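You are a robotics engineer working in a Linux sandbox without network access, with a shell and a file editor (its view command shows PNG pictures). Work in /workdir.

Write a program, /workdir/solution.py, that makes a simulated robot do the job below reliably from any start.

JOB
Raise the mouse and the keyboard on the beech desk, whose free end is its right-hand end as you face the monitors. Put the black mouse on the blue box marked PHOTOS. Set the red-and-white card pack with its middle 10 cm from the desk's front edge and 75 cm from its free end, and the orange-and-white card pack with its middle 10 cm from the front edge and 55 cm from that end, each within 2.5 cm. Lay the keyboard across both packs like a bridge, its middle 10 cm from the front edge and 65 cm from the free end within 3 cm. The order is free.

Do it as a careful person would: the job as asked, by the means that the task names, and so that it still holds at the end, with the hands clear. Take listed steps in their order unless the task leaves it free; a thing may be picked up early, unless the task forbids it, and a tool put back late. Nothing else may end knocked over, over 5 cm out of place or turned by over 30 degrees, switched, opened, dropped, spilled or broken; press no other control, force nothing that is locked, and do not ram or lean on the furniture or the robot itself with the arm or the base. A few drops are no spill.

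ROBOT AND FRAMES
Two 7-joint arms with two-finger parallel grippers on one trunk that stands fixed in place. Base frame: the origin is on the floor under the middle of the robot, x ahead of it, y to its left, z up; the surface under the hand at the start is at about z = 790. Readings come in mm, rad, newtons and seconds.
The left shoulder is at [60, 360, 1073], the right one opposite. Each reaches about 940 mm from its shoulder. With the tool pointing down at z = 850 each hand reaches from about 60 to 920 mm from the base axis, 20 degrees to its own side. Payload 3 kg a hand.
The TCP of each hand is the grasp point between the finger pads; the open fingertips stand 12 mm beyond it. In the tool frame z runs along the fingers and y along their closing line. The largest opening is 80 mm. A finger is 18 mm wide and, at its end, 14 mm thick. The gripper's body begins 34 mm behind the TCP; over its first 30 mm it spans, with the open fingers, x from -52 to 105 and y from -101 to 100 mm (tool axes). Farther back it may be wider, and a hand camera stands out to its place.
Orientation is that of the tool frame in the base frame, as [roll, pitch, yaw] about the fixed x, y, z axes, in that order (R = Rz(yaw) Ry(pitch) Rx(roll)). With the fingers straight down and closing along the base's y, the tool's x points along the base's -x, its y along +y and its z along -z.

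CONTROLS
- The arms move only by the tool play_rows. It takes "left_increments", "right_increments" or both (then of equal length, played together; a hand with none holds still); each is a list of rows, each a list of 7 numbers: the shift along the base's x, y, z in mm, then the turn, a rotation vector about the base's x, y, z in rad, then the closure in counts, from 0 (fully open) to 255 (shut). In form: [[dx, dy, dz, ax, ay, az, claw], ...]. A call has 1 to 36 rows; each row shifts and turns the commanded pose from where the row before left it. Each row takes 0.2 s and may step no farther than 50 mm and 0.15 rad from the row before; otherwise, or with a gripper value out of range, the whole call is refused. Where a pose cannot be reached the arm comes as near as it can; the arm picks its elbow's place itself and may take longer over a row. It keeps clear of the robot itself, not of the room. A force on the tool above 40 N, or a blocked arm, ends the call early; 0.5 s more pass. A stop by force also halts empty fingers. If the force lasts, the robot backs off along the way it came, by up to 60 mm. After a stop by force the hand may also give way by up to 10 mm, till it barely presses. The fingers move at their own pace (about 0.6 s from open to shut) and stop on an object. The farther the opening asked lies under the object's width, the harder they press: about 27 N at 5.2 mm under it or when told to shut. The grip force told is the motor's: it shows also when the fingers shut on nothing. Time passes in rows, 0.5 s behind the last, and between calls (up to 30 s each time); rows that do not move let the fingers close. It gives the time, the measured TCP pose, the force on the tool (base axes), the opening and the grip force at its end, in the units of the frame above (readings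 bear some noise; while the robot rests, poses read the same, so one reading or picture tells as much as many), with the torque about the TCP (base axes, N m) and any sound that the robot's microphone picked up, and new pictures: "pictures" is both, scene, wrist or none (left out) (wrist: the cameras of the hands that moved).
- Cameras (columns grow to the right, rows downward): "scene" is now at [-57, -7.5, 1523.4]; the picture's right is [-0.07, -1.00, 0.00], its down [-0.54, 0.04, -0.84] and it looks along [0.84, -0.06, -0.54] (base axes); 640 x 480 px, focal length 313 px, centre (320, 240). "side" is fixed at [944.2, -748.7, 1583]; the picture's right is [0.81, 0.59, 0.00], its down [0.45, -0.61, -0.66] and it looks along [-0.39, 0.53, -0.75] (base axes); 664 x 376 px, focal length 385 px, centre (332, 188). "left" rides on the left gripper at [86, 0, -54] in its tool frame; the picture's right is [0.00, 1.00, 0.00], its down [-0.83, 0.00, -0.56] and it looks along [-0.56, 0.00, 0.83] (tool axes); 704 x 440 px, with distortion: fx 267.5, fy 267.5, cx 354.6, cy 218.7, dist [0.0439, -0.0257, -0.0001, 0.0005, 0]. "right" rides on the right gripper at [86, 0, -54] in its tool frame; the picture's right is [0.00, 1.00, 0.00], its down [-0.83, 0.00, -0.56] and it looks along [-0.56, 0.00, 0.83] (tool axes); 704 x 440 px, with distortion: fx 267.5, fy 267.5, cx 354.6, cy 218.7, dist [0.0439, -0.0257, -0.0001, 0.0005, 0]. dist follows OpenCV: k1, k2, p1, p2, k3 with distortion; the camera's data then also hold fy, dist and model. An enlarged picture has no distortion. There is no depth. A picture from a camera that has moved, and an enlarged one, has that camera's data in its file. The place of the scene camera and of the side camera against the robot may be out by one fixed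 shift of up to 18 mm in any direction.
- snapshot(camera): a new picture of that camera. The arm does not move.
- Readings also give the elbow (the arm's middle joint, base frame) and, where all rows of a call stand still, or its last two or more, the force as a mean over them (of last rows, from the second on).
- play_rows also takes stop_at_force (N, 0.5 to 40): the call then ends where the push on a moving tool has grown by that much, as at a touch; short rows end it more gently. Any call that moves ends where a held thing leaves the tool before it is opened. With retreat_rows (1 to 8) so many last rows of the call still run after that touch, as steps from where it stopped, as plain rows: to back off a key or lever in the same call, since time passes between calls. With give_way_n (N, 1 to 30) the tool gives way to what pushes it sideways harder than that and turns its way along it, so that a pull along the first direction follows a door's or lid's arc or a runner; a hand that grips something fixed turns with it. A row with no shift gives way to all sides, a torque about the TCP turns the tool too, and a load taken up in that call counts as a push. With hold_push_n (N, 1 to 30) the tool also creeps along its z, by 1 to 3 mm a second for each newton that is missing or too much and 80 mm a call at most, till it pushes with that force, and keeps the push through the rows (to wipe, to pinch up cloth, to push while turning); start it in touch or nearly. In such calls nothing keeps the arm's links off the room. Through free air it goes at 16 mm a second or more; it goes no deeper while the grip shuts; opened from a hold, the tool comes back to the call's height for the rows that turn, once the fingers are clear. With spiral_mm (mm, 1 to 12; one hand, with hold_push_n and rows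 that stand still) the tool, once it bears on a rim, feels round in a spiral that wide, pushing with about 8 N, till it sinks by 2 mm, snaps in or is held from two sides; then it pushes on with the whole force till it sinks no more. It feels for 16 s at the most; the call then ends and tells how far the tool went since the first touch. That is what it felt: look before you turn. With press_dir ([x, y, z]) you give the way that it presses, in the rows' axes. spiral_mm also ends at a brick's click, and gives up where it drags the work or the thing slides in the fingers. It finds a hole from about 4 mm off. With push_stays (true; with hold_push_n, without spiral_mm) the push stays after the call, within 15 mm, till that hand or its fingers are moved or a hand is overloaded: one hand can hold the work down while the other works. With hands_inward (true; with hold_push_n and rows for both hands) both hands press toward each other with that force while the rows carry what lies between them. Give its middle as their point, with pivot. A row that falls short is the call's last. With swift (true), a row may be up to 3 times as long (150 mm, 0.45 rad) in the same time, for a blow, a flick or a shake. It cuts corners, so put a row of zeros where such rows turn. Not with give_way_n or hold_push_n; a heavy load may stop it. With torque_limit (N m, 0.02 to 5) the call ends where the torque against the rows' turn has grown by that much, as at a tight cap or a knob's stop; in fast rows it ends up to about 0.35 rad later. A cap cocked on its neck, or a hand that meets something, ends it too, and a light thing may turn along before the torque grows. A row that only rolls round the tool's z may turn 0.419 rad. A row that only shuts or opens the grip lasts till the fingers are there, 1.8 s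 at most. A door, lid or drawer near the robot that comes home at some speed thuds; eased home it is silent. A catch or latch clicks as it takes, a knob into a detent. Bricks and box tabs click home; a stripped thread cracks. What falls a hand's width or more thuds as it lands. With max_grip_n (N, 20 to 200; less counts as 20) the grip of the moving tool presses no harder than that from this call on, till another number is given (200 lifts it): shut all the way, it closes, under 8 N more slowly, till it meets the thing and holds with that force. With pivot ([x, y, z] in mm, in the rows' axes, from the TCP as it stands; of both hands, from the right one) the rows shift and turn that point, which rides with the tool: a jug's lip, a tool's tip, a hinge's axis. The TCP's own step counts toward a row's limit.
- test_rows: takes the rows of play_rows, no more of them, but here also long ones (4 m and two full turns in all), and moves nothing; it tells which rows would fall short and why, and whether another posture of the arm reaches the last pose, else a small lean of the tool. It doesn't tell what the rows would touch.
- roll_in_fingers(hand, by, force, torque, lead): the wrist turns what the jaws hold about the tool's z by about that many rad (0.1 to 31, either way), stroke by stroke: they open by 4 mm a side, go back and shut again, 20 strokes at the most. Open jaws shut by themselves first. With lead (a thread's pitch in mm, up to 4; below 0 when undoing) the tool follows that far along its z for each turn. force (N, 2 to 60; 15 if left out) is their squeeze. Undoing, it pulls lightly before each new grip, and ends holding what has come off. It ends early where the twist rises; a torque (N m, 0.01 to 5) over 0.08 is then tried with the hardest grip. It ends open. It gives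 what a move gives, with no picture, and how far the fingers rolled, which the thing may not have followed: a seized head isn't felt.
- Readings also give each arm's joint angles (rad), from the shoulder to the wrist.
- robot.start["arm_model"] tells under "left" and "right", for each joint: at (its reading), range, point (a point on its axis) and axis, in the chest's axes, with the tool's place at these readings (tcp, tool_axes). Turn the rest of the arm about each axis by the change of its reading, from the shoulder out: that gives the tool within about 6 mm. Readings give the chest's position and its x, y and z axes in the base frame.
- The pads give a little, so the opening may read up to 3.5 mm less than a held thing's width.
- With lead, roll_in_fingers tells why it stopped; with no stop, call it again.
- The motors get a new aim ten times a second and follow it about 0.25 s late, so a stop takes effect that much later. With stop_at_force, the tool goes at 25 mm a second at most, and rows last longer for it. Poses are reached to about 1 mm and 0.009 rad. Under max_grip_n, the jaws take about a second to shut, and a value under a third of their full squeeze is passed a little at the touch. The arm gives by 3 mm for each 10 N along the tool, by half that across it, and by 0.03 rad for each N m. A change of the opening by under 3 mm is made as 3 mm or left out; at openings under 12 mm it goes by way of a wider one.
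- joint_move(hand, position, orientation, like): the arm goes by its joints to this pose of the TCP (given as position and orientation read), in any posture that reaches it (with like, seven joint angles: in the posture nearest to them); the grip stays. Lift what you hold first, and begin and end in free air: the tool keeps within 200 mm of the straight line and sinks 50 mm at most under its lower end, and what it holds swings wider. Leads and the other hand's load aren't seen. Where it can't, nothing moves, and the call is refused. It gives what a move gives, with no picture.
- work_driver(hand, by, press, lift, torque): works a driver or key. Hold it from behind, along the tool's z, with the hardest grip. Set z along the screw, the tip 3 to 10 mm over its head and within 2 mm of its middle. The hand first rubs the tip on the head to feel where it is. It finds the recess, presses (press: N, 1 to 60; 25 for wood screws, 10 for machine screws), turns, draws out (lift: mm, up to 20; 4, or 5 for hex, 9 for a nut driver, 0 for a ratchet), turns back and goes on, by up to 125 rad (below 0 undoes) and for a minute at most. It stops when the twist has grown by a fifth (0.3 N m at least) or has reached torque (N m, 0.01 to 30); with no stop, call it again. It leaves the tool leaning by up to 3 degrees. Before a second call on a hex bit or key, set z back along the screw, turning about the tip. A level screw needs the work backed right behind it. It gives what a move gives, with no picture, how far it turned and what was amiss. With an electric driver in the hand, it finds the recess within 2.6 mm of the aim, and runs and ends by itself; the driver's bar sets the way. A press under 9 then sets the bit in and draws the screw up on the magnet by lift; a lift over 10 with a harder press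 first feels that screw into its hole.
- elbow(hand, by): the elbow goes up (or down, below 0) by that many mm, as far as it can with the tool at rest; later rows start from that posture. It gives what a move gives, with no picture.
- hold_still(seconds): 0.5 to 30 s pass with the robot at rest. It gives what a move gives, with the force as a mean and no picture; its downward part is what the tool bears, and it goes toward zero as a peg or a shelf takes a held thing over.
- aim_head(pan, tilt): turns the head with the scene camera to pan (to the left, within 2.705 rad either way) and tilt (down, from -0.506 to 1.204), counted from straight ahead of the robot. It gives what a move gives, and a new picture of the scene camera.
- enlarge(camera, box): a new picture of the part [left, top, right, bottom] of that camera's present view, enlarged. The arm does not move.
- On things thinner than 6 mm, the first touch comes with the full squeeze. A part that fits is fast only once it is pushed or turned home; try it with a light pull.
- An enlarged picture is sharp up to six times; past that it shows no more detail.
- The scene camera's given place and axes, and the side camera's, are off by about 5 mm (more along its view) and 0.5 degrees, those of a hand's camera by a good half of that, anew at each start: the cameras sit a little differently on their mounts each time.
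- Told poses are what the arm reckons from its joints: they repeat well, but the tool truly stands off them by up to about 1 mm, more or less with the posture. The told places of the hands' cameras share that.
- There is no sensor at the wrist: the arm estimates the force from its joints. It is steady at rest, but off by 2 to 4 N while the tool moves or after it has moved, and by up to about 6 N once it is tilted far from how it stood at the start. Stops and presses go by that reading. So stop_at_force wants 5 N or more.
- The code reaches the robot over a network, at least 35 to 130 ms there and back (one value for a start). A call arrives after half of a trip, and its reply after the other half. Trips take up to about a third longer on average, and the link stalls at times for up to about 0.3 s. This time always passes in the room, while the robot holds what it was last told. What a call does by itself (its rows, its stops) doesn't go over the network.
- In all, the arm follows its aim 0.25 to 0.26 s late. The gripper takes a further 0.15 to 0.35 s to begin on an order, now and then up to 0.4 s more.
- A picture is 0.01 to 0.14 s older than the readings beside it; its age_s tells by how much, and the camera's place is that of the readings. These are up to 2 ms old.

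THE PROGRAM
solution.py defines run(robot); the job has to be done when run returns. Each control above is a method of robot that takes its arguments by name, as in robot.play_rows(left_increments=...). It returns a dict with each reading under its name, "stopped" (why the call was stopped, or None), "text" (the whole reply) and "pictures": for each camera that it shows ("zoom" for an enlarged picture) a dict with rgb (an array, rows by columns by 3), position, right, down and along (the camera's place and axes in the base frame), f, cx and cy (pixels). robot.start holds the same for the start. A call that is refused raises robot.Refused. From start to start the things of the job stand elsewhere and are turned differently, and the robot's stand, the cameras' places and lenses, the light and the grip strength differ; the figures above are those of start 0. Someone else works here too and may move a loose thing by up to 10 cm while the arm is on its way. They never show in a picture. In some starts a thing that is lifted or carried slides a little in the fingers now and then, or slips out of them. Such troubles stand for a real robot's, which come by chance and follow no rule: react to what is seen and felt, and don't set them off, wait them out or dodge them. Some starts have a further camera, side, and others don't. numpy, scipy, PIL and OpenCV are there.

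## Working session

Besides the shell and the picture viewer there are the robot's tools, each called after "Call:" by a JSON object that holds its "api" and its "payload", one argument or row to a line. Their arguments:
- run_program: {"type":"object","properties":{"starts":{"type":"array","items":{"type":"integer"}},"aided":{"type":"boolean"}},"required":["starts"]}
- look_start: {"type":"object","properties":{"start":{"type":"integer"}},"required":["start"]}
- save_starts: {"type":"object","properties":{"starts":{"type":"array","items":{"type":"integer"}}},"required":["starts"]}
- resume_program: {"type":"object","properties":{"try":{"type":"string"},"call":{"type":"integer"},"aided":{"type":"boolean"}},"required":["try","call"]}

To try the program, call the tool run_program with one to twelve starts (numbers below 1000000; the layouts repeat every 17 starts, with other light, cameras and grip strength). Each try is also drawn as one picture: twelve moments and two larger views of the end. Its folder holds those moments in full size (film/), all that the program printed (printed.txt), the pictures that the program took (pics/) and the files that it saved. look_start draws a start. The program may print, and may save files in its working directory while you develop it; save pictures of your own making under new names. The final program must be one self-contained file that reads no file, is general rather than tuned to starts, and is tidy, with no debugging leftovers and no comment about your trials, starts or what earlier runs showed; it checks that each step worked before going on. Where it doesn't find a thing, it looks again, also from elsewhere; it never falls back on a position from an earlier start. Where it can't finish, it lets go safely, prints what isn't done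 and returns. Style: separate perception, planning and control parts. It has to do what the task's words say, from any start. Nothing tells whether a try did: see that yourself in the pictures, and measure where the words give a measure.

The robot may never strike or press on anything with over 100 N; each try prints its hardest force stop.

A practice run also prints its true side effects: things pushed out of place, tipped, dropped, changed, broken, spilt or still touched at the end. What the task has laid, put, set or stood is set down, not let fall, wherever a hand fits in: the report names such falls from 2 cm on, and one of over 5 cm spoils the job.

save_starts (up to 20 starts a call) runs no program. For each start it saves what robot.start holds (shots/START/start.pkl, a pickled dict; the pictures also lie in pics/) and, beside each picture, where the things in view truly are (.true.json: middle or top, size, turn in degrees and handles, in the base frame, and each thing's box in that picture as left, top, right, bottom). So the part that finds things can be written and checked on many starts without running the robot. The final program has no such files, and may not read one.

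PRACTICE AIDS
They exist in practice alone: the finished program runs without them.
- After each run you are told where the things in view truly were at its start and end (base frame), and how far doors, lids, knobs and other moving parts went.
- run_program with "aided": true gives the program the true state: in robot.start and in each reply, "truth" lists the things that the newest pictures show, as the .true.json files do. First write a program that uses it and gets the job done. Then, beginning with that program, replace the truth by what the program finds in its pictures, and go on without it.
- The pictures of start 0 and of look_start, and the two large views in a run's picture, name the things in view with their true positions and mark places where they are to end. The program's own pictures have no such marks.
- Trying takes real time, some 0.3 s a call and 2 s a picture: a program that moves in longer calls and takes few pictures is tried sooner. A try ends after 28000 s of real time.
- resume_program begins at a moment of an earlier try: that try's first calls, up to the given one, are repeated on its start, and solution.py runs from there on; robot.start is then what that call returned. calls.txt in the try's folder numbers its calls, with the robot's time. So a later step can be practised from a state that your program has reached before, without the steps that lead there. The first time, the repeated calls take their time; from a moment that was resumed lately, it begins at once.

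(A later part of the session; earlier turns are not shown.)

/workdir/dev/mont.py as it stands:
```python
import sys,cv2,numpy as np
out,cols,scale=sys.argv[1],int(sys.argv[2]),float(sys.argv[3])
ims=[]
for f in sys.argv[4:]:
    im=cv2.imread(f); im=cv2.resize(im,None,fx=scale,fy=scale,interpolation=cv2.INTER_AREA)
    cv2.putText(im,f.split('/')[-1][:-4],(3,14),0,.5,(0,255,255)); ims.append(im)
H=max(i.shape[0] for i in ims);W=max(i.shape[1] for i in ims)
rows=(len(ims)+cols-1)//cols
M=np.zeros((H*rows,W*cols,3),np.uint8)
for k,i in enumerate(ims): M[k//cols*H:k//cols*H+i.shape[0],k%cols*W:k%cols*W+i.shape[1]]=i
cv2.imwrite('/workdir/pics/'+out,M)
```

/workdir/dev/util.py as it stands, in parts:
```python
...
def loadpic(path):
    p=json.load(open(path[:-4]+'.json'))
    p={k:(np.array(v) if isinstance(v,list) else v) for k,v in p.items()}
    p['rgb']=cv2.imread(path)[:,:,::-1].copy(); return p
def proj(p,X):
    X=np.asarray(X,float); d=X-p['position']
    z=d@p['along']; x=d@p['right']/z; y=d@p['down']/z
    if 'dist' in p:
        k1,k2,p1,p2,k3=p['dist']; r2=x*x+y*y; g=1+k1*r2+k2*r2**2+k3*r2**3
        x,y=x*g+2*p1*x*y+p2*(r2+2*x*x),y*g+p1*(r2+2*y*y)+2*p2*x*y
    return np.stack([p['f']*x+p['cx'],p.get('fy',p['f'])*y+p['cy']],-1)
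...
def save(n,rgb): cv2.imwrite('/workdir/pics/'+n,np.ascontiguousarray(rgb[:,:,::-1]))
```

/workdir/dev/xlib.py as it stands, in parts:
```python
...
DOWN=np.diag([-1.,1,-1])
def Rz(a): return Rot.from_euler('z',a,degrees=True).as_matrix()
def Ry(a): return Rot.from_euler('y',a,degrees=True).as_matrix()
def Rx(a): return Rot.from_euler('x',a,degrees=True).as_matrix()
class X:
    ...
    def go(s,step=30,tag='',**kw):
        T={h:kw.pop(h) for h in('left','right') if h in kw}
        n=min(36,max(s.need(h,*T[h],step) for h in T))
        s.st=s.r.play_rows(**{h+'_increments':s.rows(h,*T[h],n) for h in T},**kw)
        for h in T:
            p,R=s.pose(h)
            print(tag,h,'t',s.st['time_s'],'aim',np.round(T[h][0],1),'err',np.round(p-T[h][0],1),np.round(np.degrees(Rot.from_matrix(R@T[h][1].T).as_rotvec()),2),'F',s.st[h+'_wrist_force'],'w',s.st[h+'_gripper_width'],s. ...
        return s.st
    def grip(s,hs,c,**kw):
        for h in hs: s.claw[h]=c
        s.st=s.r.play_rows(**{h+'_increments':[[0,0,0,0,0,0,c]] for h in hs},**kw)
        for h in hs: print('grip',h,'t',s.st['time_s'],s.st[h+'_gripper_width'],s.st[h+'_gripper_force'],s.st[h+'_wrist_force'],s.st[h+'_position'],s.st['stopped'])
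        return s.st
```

Call:
{"api": "run_program", "payload": {
  "starts": [0]
}}

```text
start 0: the program ran to its end; ended at 16 s after 10 calls; force stops 0; side effects: none; picture: runs/004_start0/film.png
truly, at the start (base frame, mm): computer mouse middle [858.0, -234.0, 810.0], turned 87.0 degrees; photo box middle [653.0, -513.0, 810.0], turned 115.0 degrees; flash card pack middle [651.0, 331.0, 801.0], turned 0.0 degrees; beech desk top [910.0, 220.0, 790.0], turned -90.0 degrees; flash card pack middle [650.0, -210.0, 801.0], turned 0.0 degrees; keyboard middle [820.0, 40.0, 803.0], turned -90.0 degrees; keyboard space key middle [777.0, 130.0, 818.0], slid to -0.0 (shut 0.0, open 2.0); keyboard key c middle [803.0, 175.0, 818.0], slid to -0.0 (shut 0.0, open 2.0); keyboard key v middle [803.0, 156.0, 818.0], slid to -0.0 (shut 0.0, open 2.0); keyboard key x middle [803.0, 195.0, 818.0], slid to -0.0 (shut 0.0, open 2.0); keyboard key b middle [803.0, 136.0, 818.0], slid to -0.0 (shut 0.0, open 2.0); keyboard key y middle [803.0, 214.0, 817.0], slid to -0.0 (shut 0.0, open 2.0); keyboard key n middle [803.0, 117.0, 818.0], slid to -0.0 (shut 0.0, open 2.0); keyboard key m middle [803.0, 97.0, 818.0], slid to -0.0 (shut 0.0, open 2.0); keyboard key f middle [825.0, 163.0, 818.0], slid to -0.0 (shut 0.0, open 2.0); keyboard key d middle [825.0, 182.0, 818.0], slid to -0.0 (shut 0.0, open 2.0)
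truly, at the end (base frame, mm): computer mouse middle [858.0, -234.0, 810.0], turned 87.0 degrees; photo box middle [653.0, -513.0, 810.0], turned 115.0 degrees; flash card pack middle [651.0, 331.0, 801.0], turned 0.0 degrees; beech desk top [910.0, 220.0, 790.0], turned -90.0 degrees; flash card pack middle [650.0, -210.0, 801.0], turned 0.0 degrees; keyboard middle [820.0, 40.0, 803.0], turned -90.0 degrees; keyboard minus key middle [786.0, -135.0, 820.0], slid to -0.0 (shut 0.0, open 2.0); keyboard plus key middle [786.0, -95.0, 820.0], slid to -0.0 (shut 0.0, open 2.0); keyboard right key middle [814.0, -135.0, 820.0], slid to -0.0 (shut 0.0, open 2.0); keyboard left key middle [814.0, -95.0, 820.0], slid to -0.0 (shut 0.0, open 2.0); keyboard down key middle [842.0, -135.0, 820.0], slid to -0.0 (shut 0.0, open 2.0); keyboard up key middle [842.0, -95.0, 820.0], slid to -0.0 (shut 0.0, open 2.0); keyboard space key middle [777.0, 130.0, 818.0], slid to -0.0 (shut 0.0, open 2.0); keyboard end key middle [870.0, -135.0, 820.0], slid to -0.0 (shut 0.0, open 2.0); keyboard home key middle [870.0, -95.0, 820.0], slid to -0.0 (shut 0.0, open 2.0); keyboard key b middle [803.0, 136.0, 818.0], slid to -0.0 (shut 0.0, open 2.0)
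truly, parts that move: keyboard space key slides from 0 (shut) to 2 (open) mm: -0 at the start, -0 to -0 on the way, -0 at the end; keyboard key c slides from 0 (shut) to 2 (open) mm: -0 at the start, -0 to -0 on the way, -0 at the end; keyboard key v slides from 0 (shut) to 2 (open) mm: -0 at the start, -0 to -0 on the way, -0 at the end; keyboard key x slides from 0 (shut) to 2 (open) mm: -0 at the start, -0 to -0 on the way, -0 at the end; keyboard key b slides from 0 (shut) to 2 (open) mm: -0 at the start, -0 to -0 on the way, -0 at the end; keyboard key y slides from 0 (shut) to 2 (open) mm: -0 at the start, -0 to -0 on the way, -0 at the end; keyboard key n slides from 0 (shut) to 2 (open) mm: -0 at the start, -0 to -0 on the way, -0 at the end; keyboard key m slides from 0 (shut) to 2 (open) mm: -0 at the start, -0 to -0 on the way, -0 at the end
 left t 3.6 aim [ 620  130 1060] err [-0.7 -0.4  1.4] [ 0.02 -0.05 -0.03] F [0.2, 1.5, -1.5] w 80.0 None
 right t 3.6 aim [ 620 -150  980] err [-0.4  0.5 -0.9] [-0.03 -0.    0.03] F [0.6, 0.8, 1.3] w 80.0 None
(array([ 619.6, -149.5,  979.1]), array([[-9.99999824e-01, -5.92653451e-04,  3.51238236e-07],
       [-5.92653555e-04,  9.99999649e-01, -5.92653451e-04],
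       [-2.64697796e-23, -5.92653555e-04, -9.99999824e-01]]))
 right t 7.1 aim [ 620 -150  980] err [-0.1  0.7  0.5] [-0.11  0.03 -0.01] F [1.0, 1.7, 1.0] w 80.0 None
(array([ 619.9, -149.3,  980.5]), array([[-2.03672796e-04, -9.99999803e-01, -5.93060889e-04],
       [-9.99997979e-01,  2.04858474e-04, -1.99987757e-03],
       [ 1.99999867e-03,  5.92652370e-04, -9.99997824e-01]]))
 right t 10.6 aim [ 620 -150  980] err [-0.1  0.4  0.8] [ 0.09 -0.   -0.09] F [-0.1, 1.7, 1.0] w 80.0 None
 right t 14.0 aim [ 620 -150  980] err [-0.4  0.3 -0.6] [-0.    0.09  0.13] F [0.7, 1.9, 0.9] w 80.0 None
(array([ 619.6, -149.7,  979.4]), array([[-2.20367142e-03,  9.99996304e-01, -1.59264905e-03],
       [ 9.99997572e-01,  2.20366863e-03, -3.50968372e-06],
       [ 0.00000000e+00, -1.59265292e-03, -9.99998732e-01]]))
grip right t 15.5 0.0 19.1 [0.7, 1.9, 0.8] [619.7, -149.7, 979.6] None
(array([ 619.7, -149.7,  979.6]), array([[-3.20366772e-03,  9.99993600e-01, -1.59264474e-03],
       [ 9.99994868e-01,  3.20366366e-03, -5.10233075e-06],
       [ 1.08420217e-19, -1.59265292e-03, -9.99998732e-01]]))
```

```bash
cd /workdir; ls runs/004_start0/pics/*.png | xargs -n1 basename | tr '\n' ' '; cd dev; python3 - <<'E'
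from util import *
import glob
fs=sorted(glob.glob('/workdir/runs/004_start0/pics/*zoom.png'))
tcp=[[619.6,-149.5,979.1],[619.9,-149.3,980.5],[619.6,-149.7,979.4],[619.7,-149.7,979.6]]
ims=[]
for f,t in zip(fs,tcp):
    p=loadpic(f); t=np.array(t)
    u=np.arange(-130,130,.4); v=np.arange(170,-30,-.4)
    U,V=np.meshgrid(u,v); P=t+np.stack([U,0*U,V],-1)
    uv=proj(p,P).astype(np.float32); im=cv2.remap(p['rgb'],uv[...,0],uv[...,1],cv2.INTER_LINEAR)
    for a in range(-120,130,20):
        c=int((a+130)/.4); cv2.line(im,(c,0),(c,500),(0,200,200),1); cv2.putText(im,str(a),(c,495),0,.35,(255,255,0))
    for a in range(-20,170,20):
        c=int((170-a)/.4); cv2.line(im,(0,c),(650,c),(0,200,200),1); cv2.putText(im,str(a),(0,c),0,.35,(255,255,0))
    ims.append(im)
save('a.png',np.vstack([np.hstack(ims[:2]),np.hstack(ims[2:])]))
E
```

```text
000_left.png 000_right.png 000_scene.png 000_side.png 002_zoom.png 005_zoom.png 009_zoom.png 011_zoom.png 012_right.png 
```

View /workdir/pics/a.png

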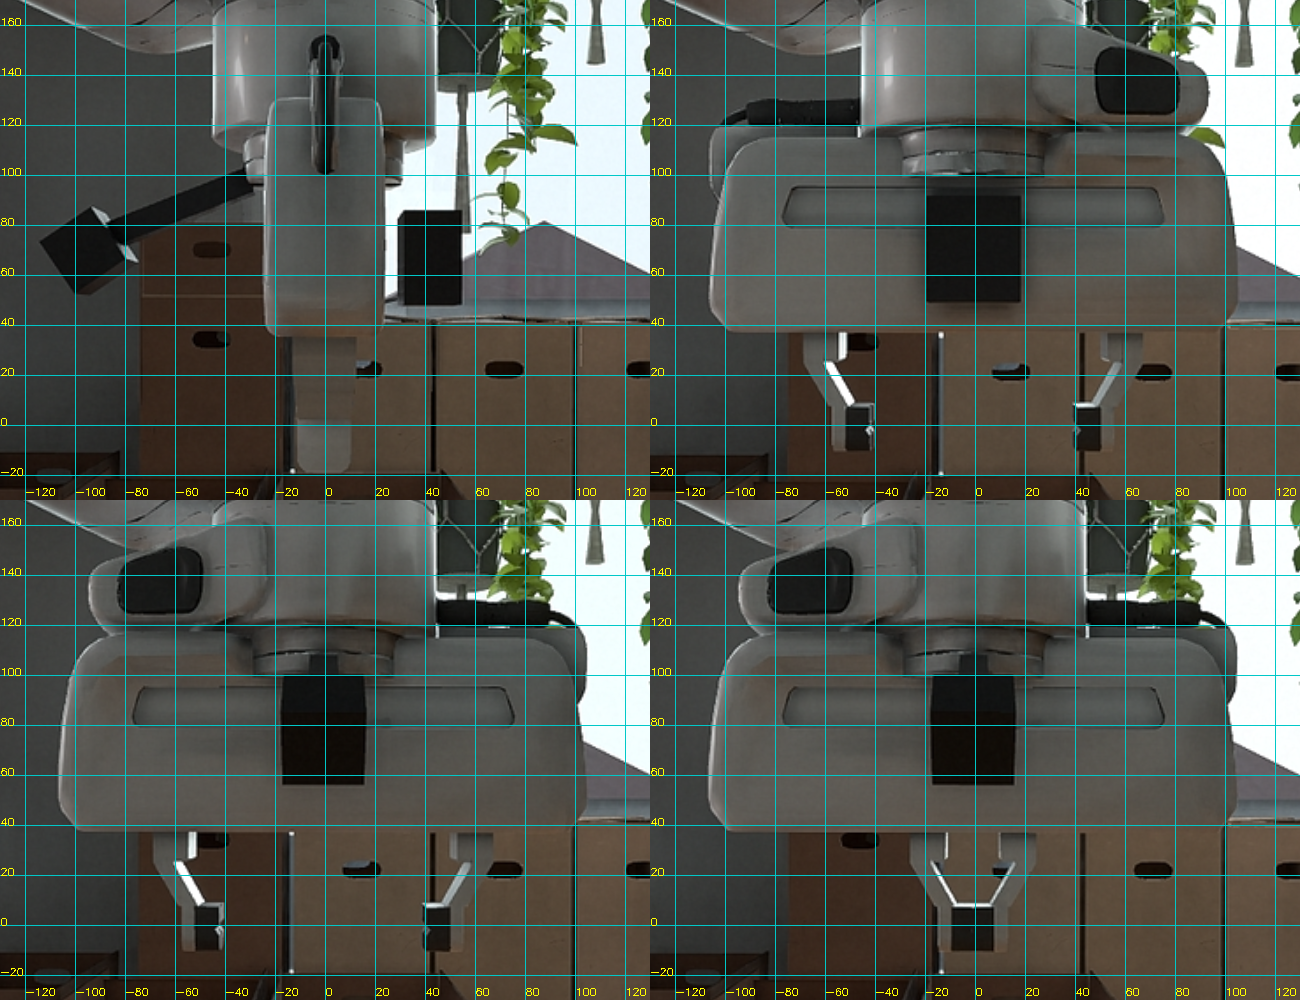

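```bash
cd /workdir/dev; python3 - <<'E'
from util import *
R='/workdir/runs/'
ps=[loadpic(R+f'003_start0/pics/{n}.png') for n in ['003_right','004_right','005_right','006_right','008_right','015_zoom','000_right','000_left']]+[loadpic(R+f'002_start0/pics/{n}.png') for n in ['002_zoom','004_zoom']]
xs=np.arange(780,1080,2.);ys=np.arange(-520,-170,2.);zs=np.arange(792,900,2.)
G=np.stack(np.meshgrid(xs,ys,zs,indexing='ij'),-1)
keep=np.ones(G.shape[:3],bool)
for p in ps:
    im=cv2.GaussianBlur(p['rgb'],(0,0),.8).astype(int)
    desk=((im[...,0]-im[...,2]>45)&(im[...,0]>80))|(im.min(2)>225)
    desk=cv2.erode(cv2.morphologyEx(desk.astype(np.uint8),cv2.MORPH_OPEN,np.ones((5,5))),np.ones((3,3)))>0
    uv=np.round(proj(p,G)).astype(int); H,W=desk.shape
    ok=(uv[...,0]>=0)&(uv[...,0]<W)&(uv[...,1]>=0)&(uv[...,1]<H)
    keep&=~(ok&desk[uv[...,1].clip(0,H-1),uv[...,0].clip(0,W-1)])
h=np.where(keep,G[...,2],790).max(2)-790
np.save('hp.npy',h)
print('    ',' '.join('%4d'%y for y in ys[::-1][::5][:26]))
for i in range(len(xs)-5,0,-5):
    print('%4d'%xs[i],' '.join('%4d'%v if v else '   .' for v in h[i][::-1][::5][:26]))
E
```

```text
     -172 -182 -192 -202 -212 -222 -232 -242 -252 -262 -272 -282 -292 -302 -312 -322 -332 -342 -352 -362 -372 -382 -392 -402 -412 -422
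1070    .    .    .    .    .    .    .    .    .    .    .    .    .    .    .    .    .    .    .    .    .    .    2    6    6   92
1060    .    .    .    .    .    .    .    .    .    .    .    .    .    .    .    .    .    .    .    .    .    .    .   10   12   12
1050    .    .    .    .    .    .    .    .    .    .    .    .    .    .    .    .    .    .    .    .   10   14   14   18   18   16
1040    .    .    .    .    .    .    .    .    .    .    .    .    .    .    .    .    .    .    .   14   16   18   22   22   94  108
1030  108  108  108  108  108  108    .    .    .    .    .    .    .    .    .    .    .    .   16   20   22   24   32  108  108  108
1020  108  108  108  108  108  108  108  108  108  108    .    .    .    .    .    .    .    .   22   26   28    .  108  108  108  108
1010    .    .   62  104  108  108  108  108  108  108    .    .    .    .    .    .    .   22   28   32    .  104  108  108    .    .
1000    .    .    .    .    .    .  108  108    .    .    .    .    .    .    .    .   22   30   34    .    .  108  108    .    .    .
 990    .    .    .    .    .    .    .    .    .    .    .    .    .    .    .    .   24   36   40    .    .    .    .    .    .    .
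 980    .    .    .    .    .    .    .    .    .    .    .    .    .    .    .   30   38   42   46    .    .    .    .    .    .    .
 970    .    .    .    .    .    .    .    .    .    .    .    .    .    .    .   38   42   48   52   56    .    .    .    .    .    .
 960    .    .    .    .    .    .    .    .    .    .    .    .    .    .    .   42   40   52   58   60  108    .    .    .    .    .
 950    .    .    .    .    .    .    .    .    .    .    .    .    .    .    .   44   40   60   64   66  108    .    .    .    .    .
 940    .    .    .    .    .    .    .    .    .    .    .    .    .    .    .   44   62   66   68   72   74   78   76    .    .    .
 930    .    .    .    .    .    .    .    .    .    .    .    .    .    .    .   42   42   70   74   78   80   84   82   80    .    .
 920    .    .    .    .    .    .    .    .    .    .    .    .    .    .    .   38   46   72   80   82   86   86   86   78    .    .
 910    .    .    .    .    .    .   26   20    .    .    .    .    .    .    .   38   56   70   86   88   92   90   70   48    .    .
 900    .    .    .    6    .   30   32   32   22    .    .    .    .    .    .    .   54   74   90   94   98   86   74   46   94   92
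 890    .    .    .    8   28   36   40   40   36   26    .    .    .    .    .    .   52   68   86  100  106   92   72   42   98   96
 880   28    .    .    8   32   40   46   46   44   34    .    .    .    .    .    .   40   60   76   92  100   96   74    .  102  100
 870   32    .    .    8   36   46   52   50   46   38    .    .    .    .    .    .   32   46   60   74   88   98   72    .  108    .
 860   34    .    .   26   40   50   58   62   58   40    .    .    .    .    .    .    .   18   26   38   48    .    .    .    .    .
 850   36   50    .   26   42   54   60   68   66   32    .    .    .    .    .    .    .    .    .    .    .    .    .    .    .    .
 840   58   58    .   26   42   56   62   74   74   34    .    .    .    .    .    .    .    .    .    .    .    .    .    .    .    .
 830   58   60   44   20   42   78   62   80   82   34    .    .    .    .    .    .    .    .    .    .    .    .    .    .    .    .
 820   76   72   72   40   30   86   88   76   86    .    .    .    .    .    .    .    .    .    .    .    .    .    .    .    .    .
 810   84   80   80    8   68   94   94   40   24    .    .    .    .    .    .    .    .    .    .    .    .    .    .    .    .    .
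 800   92   88   88  106   72  100  100    .    .    .    .    .    .    .    .    .    .    .    .    .    .    .    .    .    .    .
 790  100   96   88   78   66  108  108  108    .    .    .    .    .    .    .    .    .    .    .    .    .    .    .    .    .    .
```

```bash
cd /workdir; cat > dev/e3.py <<'E'
def T(st,name):
    return [t for t in st.get('truth',[]) if t['name']==name]
def run(robot):
    x=X(robot); tr=robot.start['truth']
    if isinstance(tr,dict): tr=tr['things']
    S={'truth':tr}
    desk=T(S,'beech desk')[0]['top']; fx,fy=desk[0]-350,desk[1]-830
    packs=sorted(T(S,'flash card pack'),key=lambda t:t['centre'][1])
    RR=Rz(-90)@DOWN; RL=Rz(90)@DOWN
    o=packs[0]['centre']; r=packs[1]['centre']
    x.go(right=([o[0],o[1],910],RR),left=([r[0],r[1],910],RL),pictures='wrist')
    x.go(right=([o[0],o[1],830],RR),left=([r[0],r[1],830],RL),pictures='wrist')
    x.go(step=10,right=([o[0],o[1],805],RR),left=([r[0],r[1],805],RL))
    x.grip(['left','right'],255,max_grip_n=20,pictures='wrist')
    x.go(step=10,right=([o[0],o[1],822],RR),left=([r[0],r[1],822],RL),pictures='wrist')
    x.go(step=20,right=([fx+100,fy+550,822],RR))
    x.go(step=4,right=([fx+100,fy+550,798],RR),stop_at_force=6); print(x.st['text'][:200])
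    x.grip(['right'],0)
    x.go(right=([fx+100,fy+550,910],RR),pictures='wrist')
    m=T(S,'computer mouse')[0]; c=np.array(m['centre']); yaw=(m['yaw']+180)%180-90
    RM=Rz(yaw)@Ry(-20)@DOWN
    x.go(right=(c+[-60,0,110],RM),pictures='wrist')
    x.go(step=20,left=([fx+100,fy+750,822],RL))
    x.go(step=4,left=([fx+100,fy+750,798],RL),stop_at_force=6)
    x.grip(['left'],0)
    x.go(left=([fx+100,fy+750,910],RL),pictures='wrist')
    x.go(right=(c+[-14,0,40],RM),pictures='wrist')
    x.go(step=8,right=(c+[0,0,0],RM),pictures='wrist')
    x.grip(['right'],255,pictures='wrist')
    x.go(step=8,right=(c+[-10,0,20],RM),pictures='wrist')
    b=T(S,'photo box')[0]; bc=np.array(b['centre'])
    x.go(step=15,right=([c[0]-100,c[1],865],RM))
    RB=Rz(b['yaw']%180-180 if b['yaw']%180>90 else b['yaw']%180)@Ry(-20)@DOWN
    x.go(step=20,right=([bc[0],bc[1],865],RB),pictures='wrist')
    x.go(step=4,right=([bc[0],bc[1],843],RB),stop_at_force=6)
    x.grip(['right'],0)
    x.go(right=([bc[0],bc[1],960],RB),pictures='wrist')
    k=np.array(T(S,'keyboard')[0]['centre'])
    tilt=10
    KR=Rx(tilt)@RR; KL=Rx(-tilt)@RL
    x.go(right=([k[0]-50,k[1]-240,930],KR),left=([k[0]-50,k[1]+240,930],KL),pictures='wrist')
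    x.go(right=([k[0],k[1]-240,900],KR),left=([k[0],k[1]+240,900],KL),pictures='wrist')
    x.go(step=15,right=([k[0],k[1]-240,808],KR),left=([k[0],k[1]+240,808],KL),pictures='wrist')
    print(x.st['text'])
    Z=[[0,0,0,0,0,0,0]]
    x.go(step=3,right=([k[0],k[1]-229,808],KR),left=([k[0],k[1]+229,808],KL))
    def show(tag):
        st=x.st; print(tag,st['time_s'],st['stopped'],st['left_position'],st['right_position'],st['left_wrist_force'],st['right_wrist_force'],st['left_torque'],st['right_torque'],T({'truth':st.get('truth',[])},'keyboard'),[k for k in st if not k.startswith(('left','right'))])
    def two(rows,**kw):
        piv=(np.array(x.st['left_position'])-x.st['right_position'])/2
        x.st=robot.play_rows(left_increments=rows,right_increments=rows,hands_inward=True,hold_push_n=15,push_stays=True,pivot=list(piv),pictures='scene',**kw)
    two(Z*8); show('squeeze'); print(x.st['text'])
    two([[0,0,4,0,0,0,0]]*8+Z*2); show('lift')
    d=(fx+100-k[0])/16
    two([[d,0,0,0,0,0,0]]*16+Z*2); show('carry')
    two([[0,0,-2,0,0,0,0]]*6+Z*2); show('lower')
    pl,pr=np.array(x.st['left_position']),np.array(x.st['right_position'])
    x.go(step=4,right=(pr+[0,-20,0],KR),left=(pl+[0,20,0],KL))
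    x.go(right=(pr+[0,-20,120],KR),left=(pl+[0,20,120],KL),pictures='both')
E
cat dev/xlib.py dev/e3.py > solution.py
```

```text
(no output)
```

Call:
{"api": "run_program", "payload": {
  "starts": [0],
  "aided": true
}}

```text
start 0: the program ran to its end; ended at 64 s after 33 calls; force stops 0; side effects: none; picture: runs/005_start0/film.png
truly, at the start (base frame, mm): computer mouse middle [858.0, -234.0, 810.0], turned 87.0 degrees; photo box middle [653.0, -513.0, 810.0], turned 115.0 degrees; flash card pack middle [651.0, 331.0, 801.0], turned 0.0 degrees; beech desk top [910.0, 220.0, 790.0], turned -90.0 degrees; flash card pack middle [650.0, -210.0, 801.0], turned 0.0 degrees; keyboard middle [820.0, 40.0, 803.0], turned -90.0 degrees; keyboard space key middle [777.0, 130.0, 818.0], slid to -0.0 (shut 0.0, open 2.0); keyboard key c middle [803.0, 175.0, 818.0], slid to -0.0 (shut 0.0, open 2.0); keyboard key v middle [803.0, 156.0, 818.0], slid to -0.0 (shut 0.0, open 2.0); keyboard key x middle [803.0, 195.0, 818.0], slid to -0.0 (shut 0.0, open 2.0); keyboard key b middle [803.0, 136.0, 818.0], slid to -0.0 (shut 0.0, open 2.0); keyboard key y middle [803.0, 214.0, 817.0], slid to -0.0 (shut 0.0, open 2.0); keyboard key n middle [803.0, 117.0, 818.0], slid to -0.0 (shut 0.0, open 2.0); keyboard key m middle [803.0, 97.0, 818.0], slid to -0.0 (shut 0.0, open 2.0); keyboard key f middle [825.0, 163.0, 818.0], slid to -0.0 (shut 0.0, open 2.0); keyboard key d middle [825.0, 182.0, 818.0], slid to -0.0 (shut 0.0, open 2.0)
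truly, at the end (base frame, mm): computer mouse middle [653.0, -513.0, 850.0], turned 25.0 degrees; photo box middle [653.0, -513.0, 810.0], turned 115.0 degrees; flash card pack middle [661.0, 139.0, 801.0], turned 0.0 degrees; beech desk top [910.0, 220.0, 790.0], turned -90.0 degrees; flash card pack middle [660.0, -60.0, 801.0], turned 0.0 degrees; keyboard middle [820.0, 43.0, 803.0], turned -90.0 degrees; keyboard space key middle [777.0, 133.0, 818.0], slid to -0.0 (shut 0.0, open 2.0); keyboard plus key middle [786.0, -92.0, 820.0], slid to -0.0 (shut 0.0, open 2.0); keyboard minus key middle [786.0, -132.0, 820.0], slid to -0.0 (shut 0.0, open 2.0); keyboard key v middle [803.0, 159.0, 818.0], slid to -0.0 (shut 0.0, open 2.0); keyboard key b middle [803.0, 139.0, 818.0], slid to -0.0 (shut 0.0, open 2.0); keyboard key c middle [803.0, 178.0, 818.0], slid to -0.0 (shut 0.0, open 2.0); keyboard key n middle [803.0, 120.0, 818.0], slid to -0.0 (shut 0.0, open 2.0); keyboard key x middle [803.0, 198.0, 817.0], slid to -0.0 (shut 0.0, open 2.0); keyboard key m middle [803.0, 100.0, 818.0], slid to -0.0 (shut 0.0, open 2.0); keyboard left key middle [814.0, -92.0, 820.0], slid to -0.0 (shut 0.0, open 2.0)
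truly, parts that move: keyboard space key slides from 0 (shut) to 2 (open) mm: -0 at the start, -0 to -0 on the way, -0 at the end; keyboard key c slides from 0 (shut) to 2 (open) mm: -0 at the start, -0 to -0 on the way, -0 at the end; keyboard key v slides from 0 (shut) to 2 (open) mm: -0 at the start, -0 to -0 on the way, -0 at the end; keyboard key x slides from 0 (shut) to 2 (open) mm: -0 at the start, -0 to -0 on the way, -0 at the end; keyboard key b slides from 0 (shut) to 2 (open) mm: -0 at the start, -0 to -0 on the way, -0 at the end; keyboard key y slides from 0 (shut) to 2 (open) mm: -0 at the start, -0 to -0 on the way, -0 at the end; keyboard key n slides from 0 (shut) to 2 (open) mm: -0 at the start, -0 to -0 on the way, -0 at the end; keyboard key m slides from 0 (shut) to 2 (open) mm: -0 at the start, -0 to -0 on the way, -0 at the end
left_wrist_force: [-0.7, 16.3, -0.6]
left_mean force: [-0.62, 13.93, -0.86]
left_still pressing with: 15
left_torque: [0.07, -0.04, -0.22]
left_gripper_width: 80.0
left_gripper_force: 0.2
left_joint angles: [0.131, 1.037, -0.058, 1.141, 0.253, 0.963, 1.527]
left_elbow: [372.0, 324.0, 1163.0]
right_position: [821.7, -185.9, 807.8]
right_orientation: [-3.14, -0.161, 1.571]
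right_wrist_force: [0.7, -12.8, 1.8]
right_mean force: [0.59, -10.05, 1.46]
right_still pressing with: 15
right_torque: [-0.36, 0.13, -0.02]
right_gripper_width: 80.0
right_gripper_force: 0.0
right_joint angles: [0.333, 1.108, -0.236, 1.031, 0.435, 1.021, 1.567]
right_elbow: [366.8, -274.1, 1142.1]
left joints allow a turn about the tool's z of: [5.585, -0.698]
right joints allow a turn about the tool's z of: [0.524, -5.585]
chest position: [0.1, -0.0, 1072.9]
chest axes: [[1.0, 0.0, 0.0], [0.0, 1.0, 0.0], [0.0, 0.0, 1.0]]
head pan, tilt: [-0.07, 0.574]
lift 54.8 None [819.7, 237.7, 839.7] [820.3, -157.2, 839.4] [-0.5, 2.1, -1.4] [1.3, 1.7, 0.8] [-0.13, 0.05, -0.09] [-0.27, 0.16, -0.21] [{'name': 'keyboard', 'centre': [820.0, 43.0, 803.0], 'size': [430.0, 135.0, 22.0], 'yaw': -90.0, 'tilt': 0, 'foot_top_z': [790.0, 815.0]}] ['stopped', 'text', 'time_s', 'chest position', 'chest axes', 'head pan, tilt', 'truth', 'pictures']
carry 59.0 None [660.2, 156.5, 839.8] [660.3, -75.7, 839.7] [-0.3, 3.0, -1.4] [1.6, 1.3, 1.1] [-0.21, -0.04, -0.07] [-0.18, 0.26, -0.09] [{'name': 'keyboard', 'centre': [820.0, 43.0, 803.0], 'size': [430.0, 135.0, 22.0], 'yaw': -90.0, 'tilt': 0, 'foot_top_z': [790.0, 815.0]}] ['stopped', 'text', 'time_s', 'chest position', 'chest axes', 'head pan, tilt', 'truth', 'pictures']
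lower 61.2 None [660.5, 133.6, 826.8] [661.4, -52.6, 827.4] [-0.3, 14.1, -1.4] [0.3, -9.4, 0.6] [-1.23, -0.01, -0.12] [0.91, 0.1, 0.29] [{'name': 'keyboard', 'centre': [820.0, 43.0, 803.0], 'size': [430.0, 135.0, 22.0], 'yaw': -90.0, 'tilt': 0, 'foot_top_z': [790.0, 815.0]}] ['stopped', 'text', 'time_s', 'chest position', 'chest axes', 'head pan, tilt', 'truth', 'pictures']
 left t 62.8 aim [660.5 153.6 826.8] err [-0.9 -6.3  0.5] [ 1.58  0.2  -0.16] F [0.9, 0.6, 0.1] w 80.0 None
 right t 62.8 aim [661.4 -72.6 827.4] err [-2.   6.7 -0.1] [-1.29  0.03 -0.33] F [1.6, 1.9, 1.7] w 80.0 None
 left t 64.5 aim [660.5 153.6 946.8] err [-0.5  0.4 -0.5] [-0.03 -0.43 -0.05] F [0.7, 1.0, 0.3] w 80.0 None
 right t 64.5 aim [661.4 -72.6 947.4] err [-0.3  0.2 -0.6] [-0.09  0.32  0.12] F [1.1, 0.9, 1.2] w 80.0 None
```

```bash
cd /workdir/runs/005_start0; grep -E "^( left| right|grip|squeeze)" printed.txt | cut -c1-260; ls pics/*.png | xargs -n1 basename | tr '\n' ' '
```

```text
 left t 3.4 aim [651. 331. 910.] err [ 0.2  0.6 -0.4] [ 0.    0.09 -0.01] F [-0.6, 1.5, 0.6] w 80.0 None
 right t 3.4 aim [ 650. -210.  910.] err [ 0.7 -0.7  0.4] [-0.11 -0.21 -0.1 ] F [0.9, 0.4, 0.8] w 80.0 None
 left t 4.6 aim [651. 331. 830.] err [-0.2 -0.2  0.5] [-0.   -0.21 -0.01] F [-1.7, 0.6, 0.0] w 80.0 None
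 right t 4.6 aim [ 650. -210.  830.] err [0.3 0.1 0.2] [-0.11  0.09  0.13] F [0.7, 0.4, 1.0] w 80.0 None
 left t 5.8 aim [651. 331. 805.] err [ 0.5  0.2 -0.1] [-0.   -0.21 -0.01] F [0.0, 0.9, -0.7] w 80.0 None
 right t 5.8 aim [ 650. -210.  805.] err [ 0.   0.1 -0.2] [0.4  0.21 0.07] F [0.3, 0.2, 1.7] w 80.0 None
grip left t 8.0 64.0 16.8 [-0.9, 1.3, 1.2] [651.2, 331.3, 804.9] None
grip right t 8.0 64.0 16.0 [0.9, 1.7, 2.8] [649.1, -209.6, 805.0] None
 left t 9.0 aim [651. 331. 822.] err [-0.1 -0.3 -0.3] [-0.06 -0.21 -0.01] F [-0.7, 0.5, -3.2] w 64.0 None
 right t 9.0 aim [ 650. -210.  822.] err [-0.2 -0.4 -0.6] [-0.11  0.21  0.07] F [0.9, 1.9, -1.3] w 64.0 None
 right t 11.2 aim [660. -60. 822.] err [ 0.4  0.  -0.1] [-0.17 -0.21  0.13] F [0.1, 0.3, -0.4] w 64.0 None
 right t 13.0 aim [660. -60. 798.] err [ 0.7 -0.1  6.9] [-0.06  0.03 -0.39] F [0.8, 1.6, 0.7] w 64.0 stopped in row 6 (right hand): the force on the tool changed by as much as was asked; the commanded pose now lies on the row's line, as far along as the tool g
grip right t 14.2 80.0 0.1 [-0.4, 2.0, 0.1] [660.3, -60.2, 804.9] None
 right t 15.6 aim [660. -60. 910.] err [-0.1 -0.1  0.1] [ 0.   -0.09  0.07] F [0.5, -0.4, 0.3] w 80.0 None
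 right t 18.9 aim [ 798. -234.  920.] err [-0.3  0.   0.7] [-0.18  0.24  0.03] F [0.4, 1.9, 0.7] w 80.0 None
 left t 21.5 aim [660. 140. 822.] err [-0.1  1.2 -0.1] [-0.   -0.21 -0.01] F [-0.5, 1.5, -1.0] w 64.0 None
 left t 23.4 aim [660. 140. 798.] err [ 0.1 -0.5  6.9] [ 0.    0.21 -0.01] F [0.3, 0.8, 1.0] w 64.0 stopped in row 6 (left hand): the force on the tool changed by as much as was asked; the commanded pose now lies on the row's line, as far along as the tool got
grip left t 24.6 80.0 0.0 [0.5, 0.4, 0.8] [660.1, 139.5, 804.8] None
 left t 25.9 aim [660. 140. 910.] err [-0.1  0.2  0.4] [-0.06  0.09 -0.01] F [0.2, 0.9, -2.1] w 80.0 None
 right t 27.3 aim [ 844. -234.  850.] err [-0.6 -0.4  0.2] [-0.18  0.3  -0.08] F [0.6, 0.9, -0.3] w 80.0 None
 right t 29.1 aim [ 858. -234.  810.] err [0.3 0.1 0. ] [ 0.29 -0.13 -0.08] F [0.6, 2.0, 1.5] w 80.0 None
grip right t 31.0 65.1 16.5 [0.6, 2.2, 1.4] [858.1, -233.8, 809.8] None
 right t 32.2 aim [ 848. -234.  830.] err [ 0.1 -0.4 -0.4] [-0.2  -0.16 -0.08] F [0.4, 0.6, -0.6] w 65.1 None
 right t 34.3 aim [ 758. -234.  865.] err [-0.3  1.   0. ] [-0.09  0.01  0.47] F [0.8, 0.9, -0.6] w 65.1 None
 right t 37.9 aim [ 653. -513.  865.] err [-0.2 -0.3  0.4] [ 0.08 -0.17 -0.11] F [-0.2, 1.9, -0.5] w 65.1 None
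 right t 39.9 aim [ 653. -513.  843.] err [ 0.1 -0.1  6. ] [ 0.04 -0.08 -0.03] F [-0.7, 1.1, 2.1] w 65.5 stopped in row 6 (right hand): the force on the tool changed by as much as was asked; the commanded pose now lies on the row's line, as far along as the to
grip right t 41.1 80.0 0.1 [0.3, 0.9, 0.6] [653.1, -513.1, 849.0] None
 right t 42.6 aim [ 653. -513.  960.] err [-0.8 -0.1  0.3] [ 0.04 -0.08 -0.03] F [0.3, 1.7, 0.7] w 80.0 None
 left t 45.6 aim [770. 280. 930.] err [0.4 0.1 0.9] [ 0.2   0.2  -0.05] F [0.3, -0.6, -1.3] w 80.0 None
 right t 45.6 aim [ 770. -200.  930.] err [ 0.8 -0.1  0.3] [-0.2   0.2   0.33] F [0.7, 1.1, 0.8] w 80.0 None
 left t 46.6 aim [820. 280. 900.] err [-0.3  0.8 -0.3] [-0.2  -0.2  -0.09] F [-0.4, 0.2, 0.2] w 80.0 None
 right t 46.6 aim [ 820. -200.  900.] err [-0.4 -0.3 -0.4] [0.31 0.09 0.03] F [0.7, 2.0, 0.9] w 80.0 None
 left t 48.6 aim [820. 280. 808.] err [ 0.7 -0.4  0.6] [-0.26 -0.37 -0.06] F [-0.1, 0.8, -0.4] w 80.0 None
 right t 48.6 aim [ 820. -200.  808.] err [ 0.5 -0.7  1.1] [-0.09 -0.02  0.01] F [0.4, 1.5, 1.0] w 80.0 None
 left t 50.1 aim [820. 269. 808.] err [-0.7 -0.2 -0.6] [ 0.32  0.09 -0.03] F [0.3, 3.2, 0.0] w 80.0 None
 right t 50.1 aim [ 820. -189.  808.] err [-0.3  0.1 -1.4] [-0.09  0.09  0.03] F [-0.4, 1.7, 1.3] w 80.0 None
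squeeze 52.2 None [821.0, 265.4, 806.8] [821.7, -185.9, 807.8] [-0.7, 16.3, -0.6] [0.7, -12.8, 1.8] [0.07, -0.04, -0.22] [-0.36, 0.13, -0.02] [{'name': 'keyboard', 'centre': [820.0, 40.0, 803.0], 'size': [430.0, 135.0, 22.0], 'yaw': -90.0, 'tilt': 0, 'foot_top
 left t 62.8 aim [660.5 153.6 826.8] err [-0.9 -6.3  0.5] [ 1.58  0.2  -0.16] F [0.9, 0.6, 0.1] w 80.0 None
 right t 62.8 aim [661.4 -72.6 827.4] err [-2.   6.7 -0.1] [-1.29  0.03 -0.33] F [1.6, 1.9, 1.7] w 80.0 None
 left t 64.5 aim [660.5 153.6 946.8] err [-0.5  0.4 -0.5] [-0.03 -0.43 -0.05] F [0.7, 1.0, 0.3] w 80.0 None
 right t 64.5 aim [661.4 -72.6 947.4] err [-0.3  0.2 -0.6] [-0.09  0.32  0.12] F [1.1, 0.9, 1.2] w 80.0 None
000_left.png 000_right.png 000_scene.png 000_side.png 001_left.png 001_right.png 002_left.png 002_right.png 005_left.png 005_right.png 006_left.png 006_right.png 011_right.png 012_right.png 018_left.png 019_right.png 020_right.png 021_right.png 023_right.png 025_right.png 029_right.png 030_left.png 030_right.png 032_left.png 032_right.png 033_left.png 033_right.png 035_scene.png 036_scene.png 037_scene.png 038_scene.png 040_left.png 040_right.png 040_scene.png 
```

```bash
cd /workdir/runs/005_start0/pics; python3 /workdir/dev/mont.py a.png 2 0.8 001_left.png 005_right.png 019_right.png 021_right.png 032_right.png 033_right.png 033_left.png 036_scene.png
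```

```text
(no output)
```

View /workdir/pics/a.png

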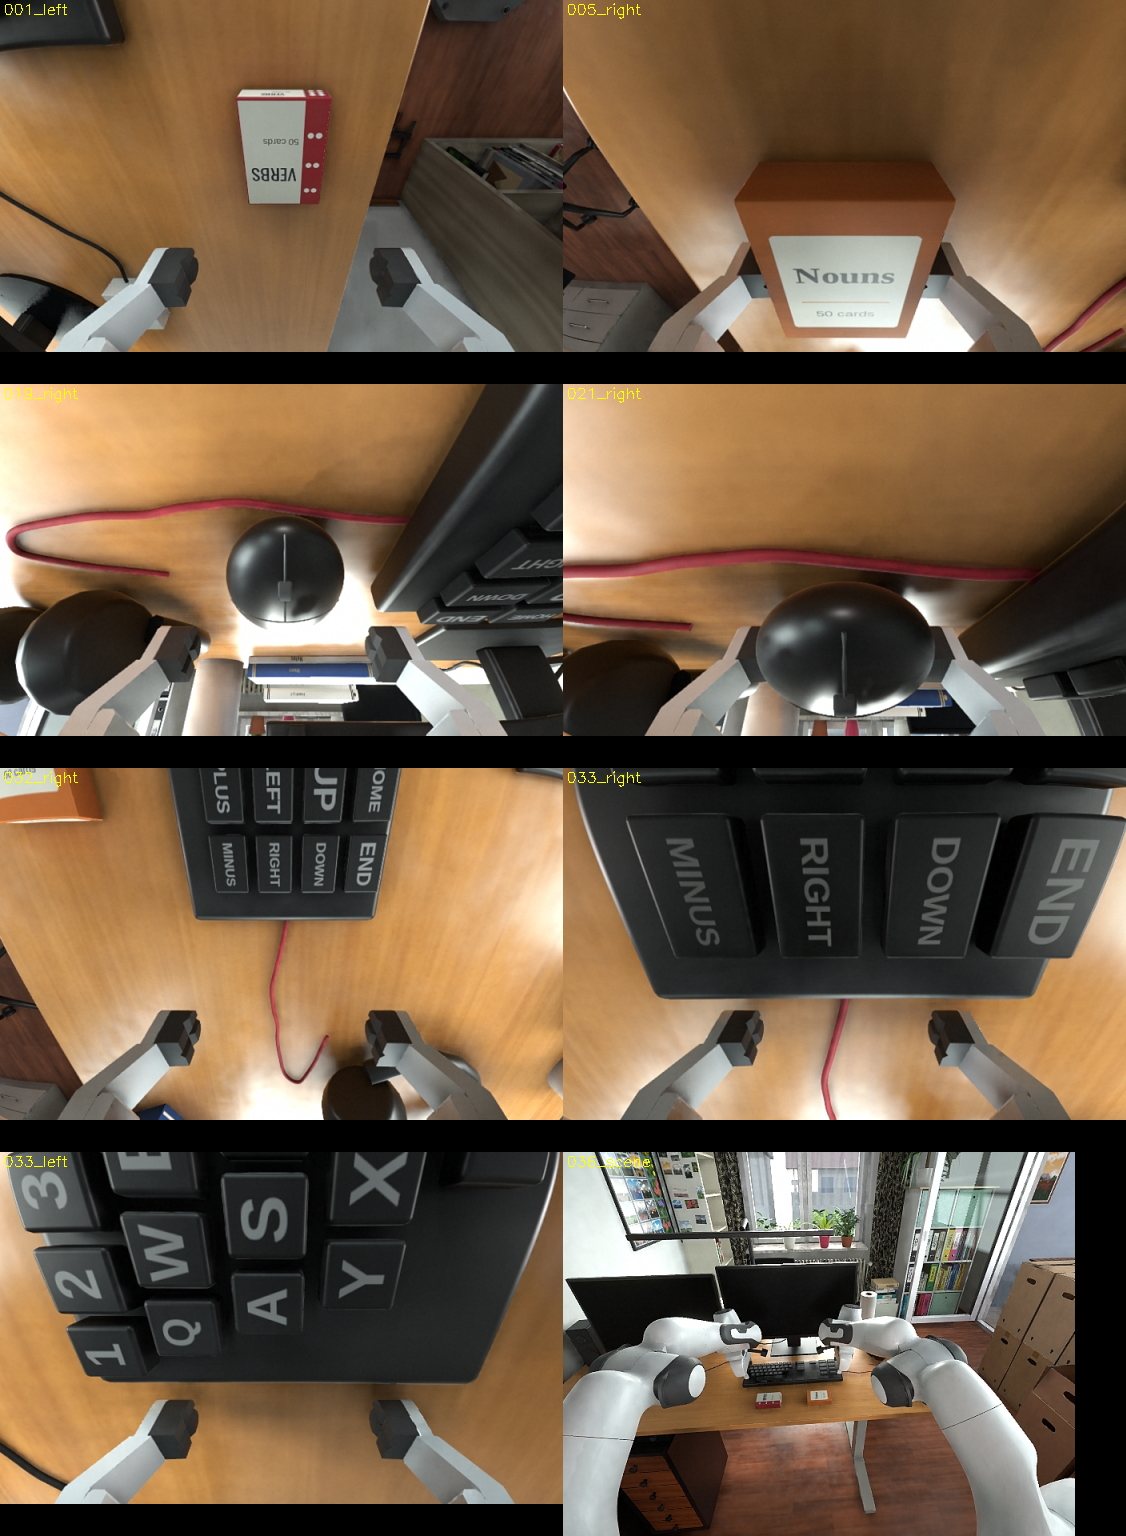

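```bash
cd /workdir; tail -9 runs/005_start0/calls.txt; cat > dev/e4.py <<'E'
def run(robot):
    x=X(robot)
    Z=[[0,0,0,0,0,0,0]]
    def show(tag):
        st=x.st; k=[(t['centre'],t['tilt'],t['foot_top_z']) for t in st.get('truth',[]) if t['name']=='keyboard']
        print(tag,st['time_s'],st['stopped'],st['left_position'],st['right_position'],'F',st.get('left_mean force'),st.get('right_mean force'),k)
    def two(rows,f,**kw):
        piv=(np.array(x.st['left_position'])-x.st['right_position'])/2
        x.st=robot.play_rows(left_increments=rows,right_increments=rows,hands_inward=True,hold_push_n=f,push_stays=True,pivot=list(piv),pictures='scene',**kw)
    x.st=robot.play_rows(left_increments=Z*3,right_increments=Z*3,pictures='scene'); show('rest')
    two(Z*10,28); show('squeeze')
    for i in range(6):
        two([[0,0,1,0,0,0,0]]*2+Z*3,28); show('lift')
    two(Z*20,28); show('hold')
E
cat dev/xlib.py dev/e4.py > solution.py
```

```text
25 46.6 s play_rows
26 48.6 s play_rows
27 50.1 s play_rows
28 52.2 s play_rows
29 54.8 s play_rows
30 59.0 s play_rows
31 61.2 s play_rows
32 62.8 s play_rows
33 64.5 s play_rows
```

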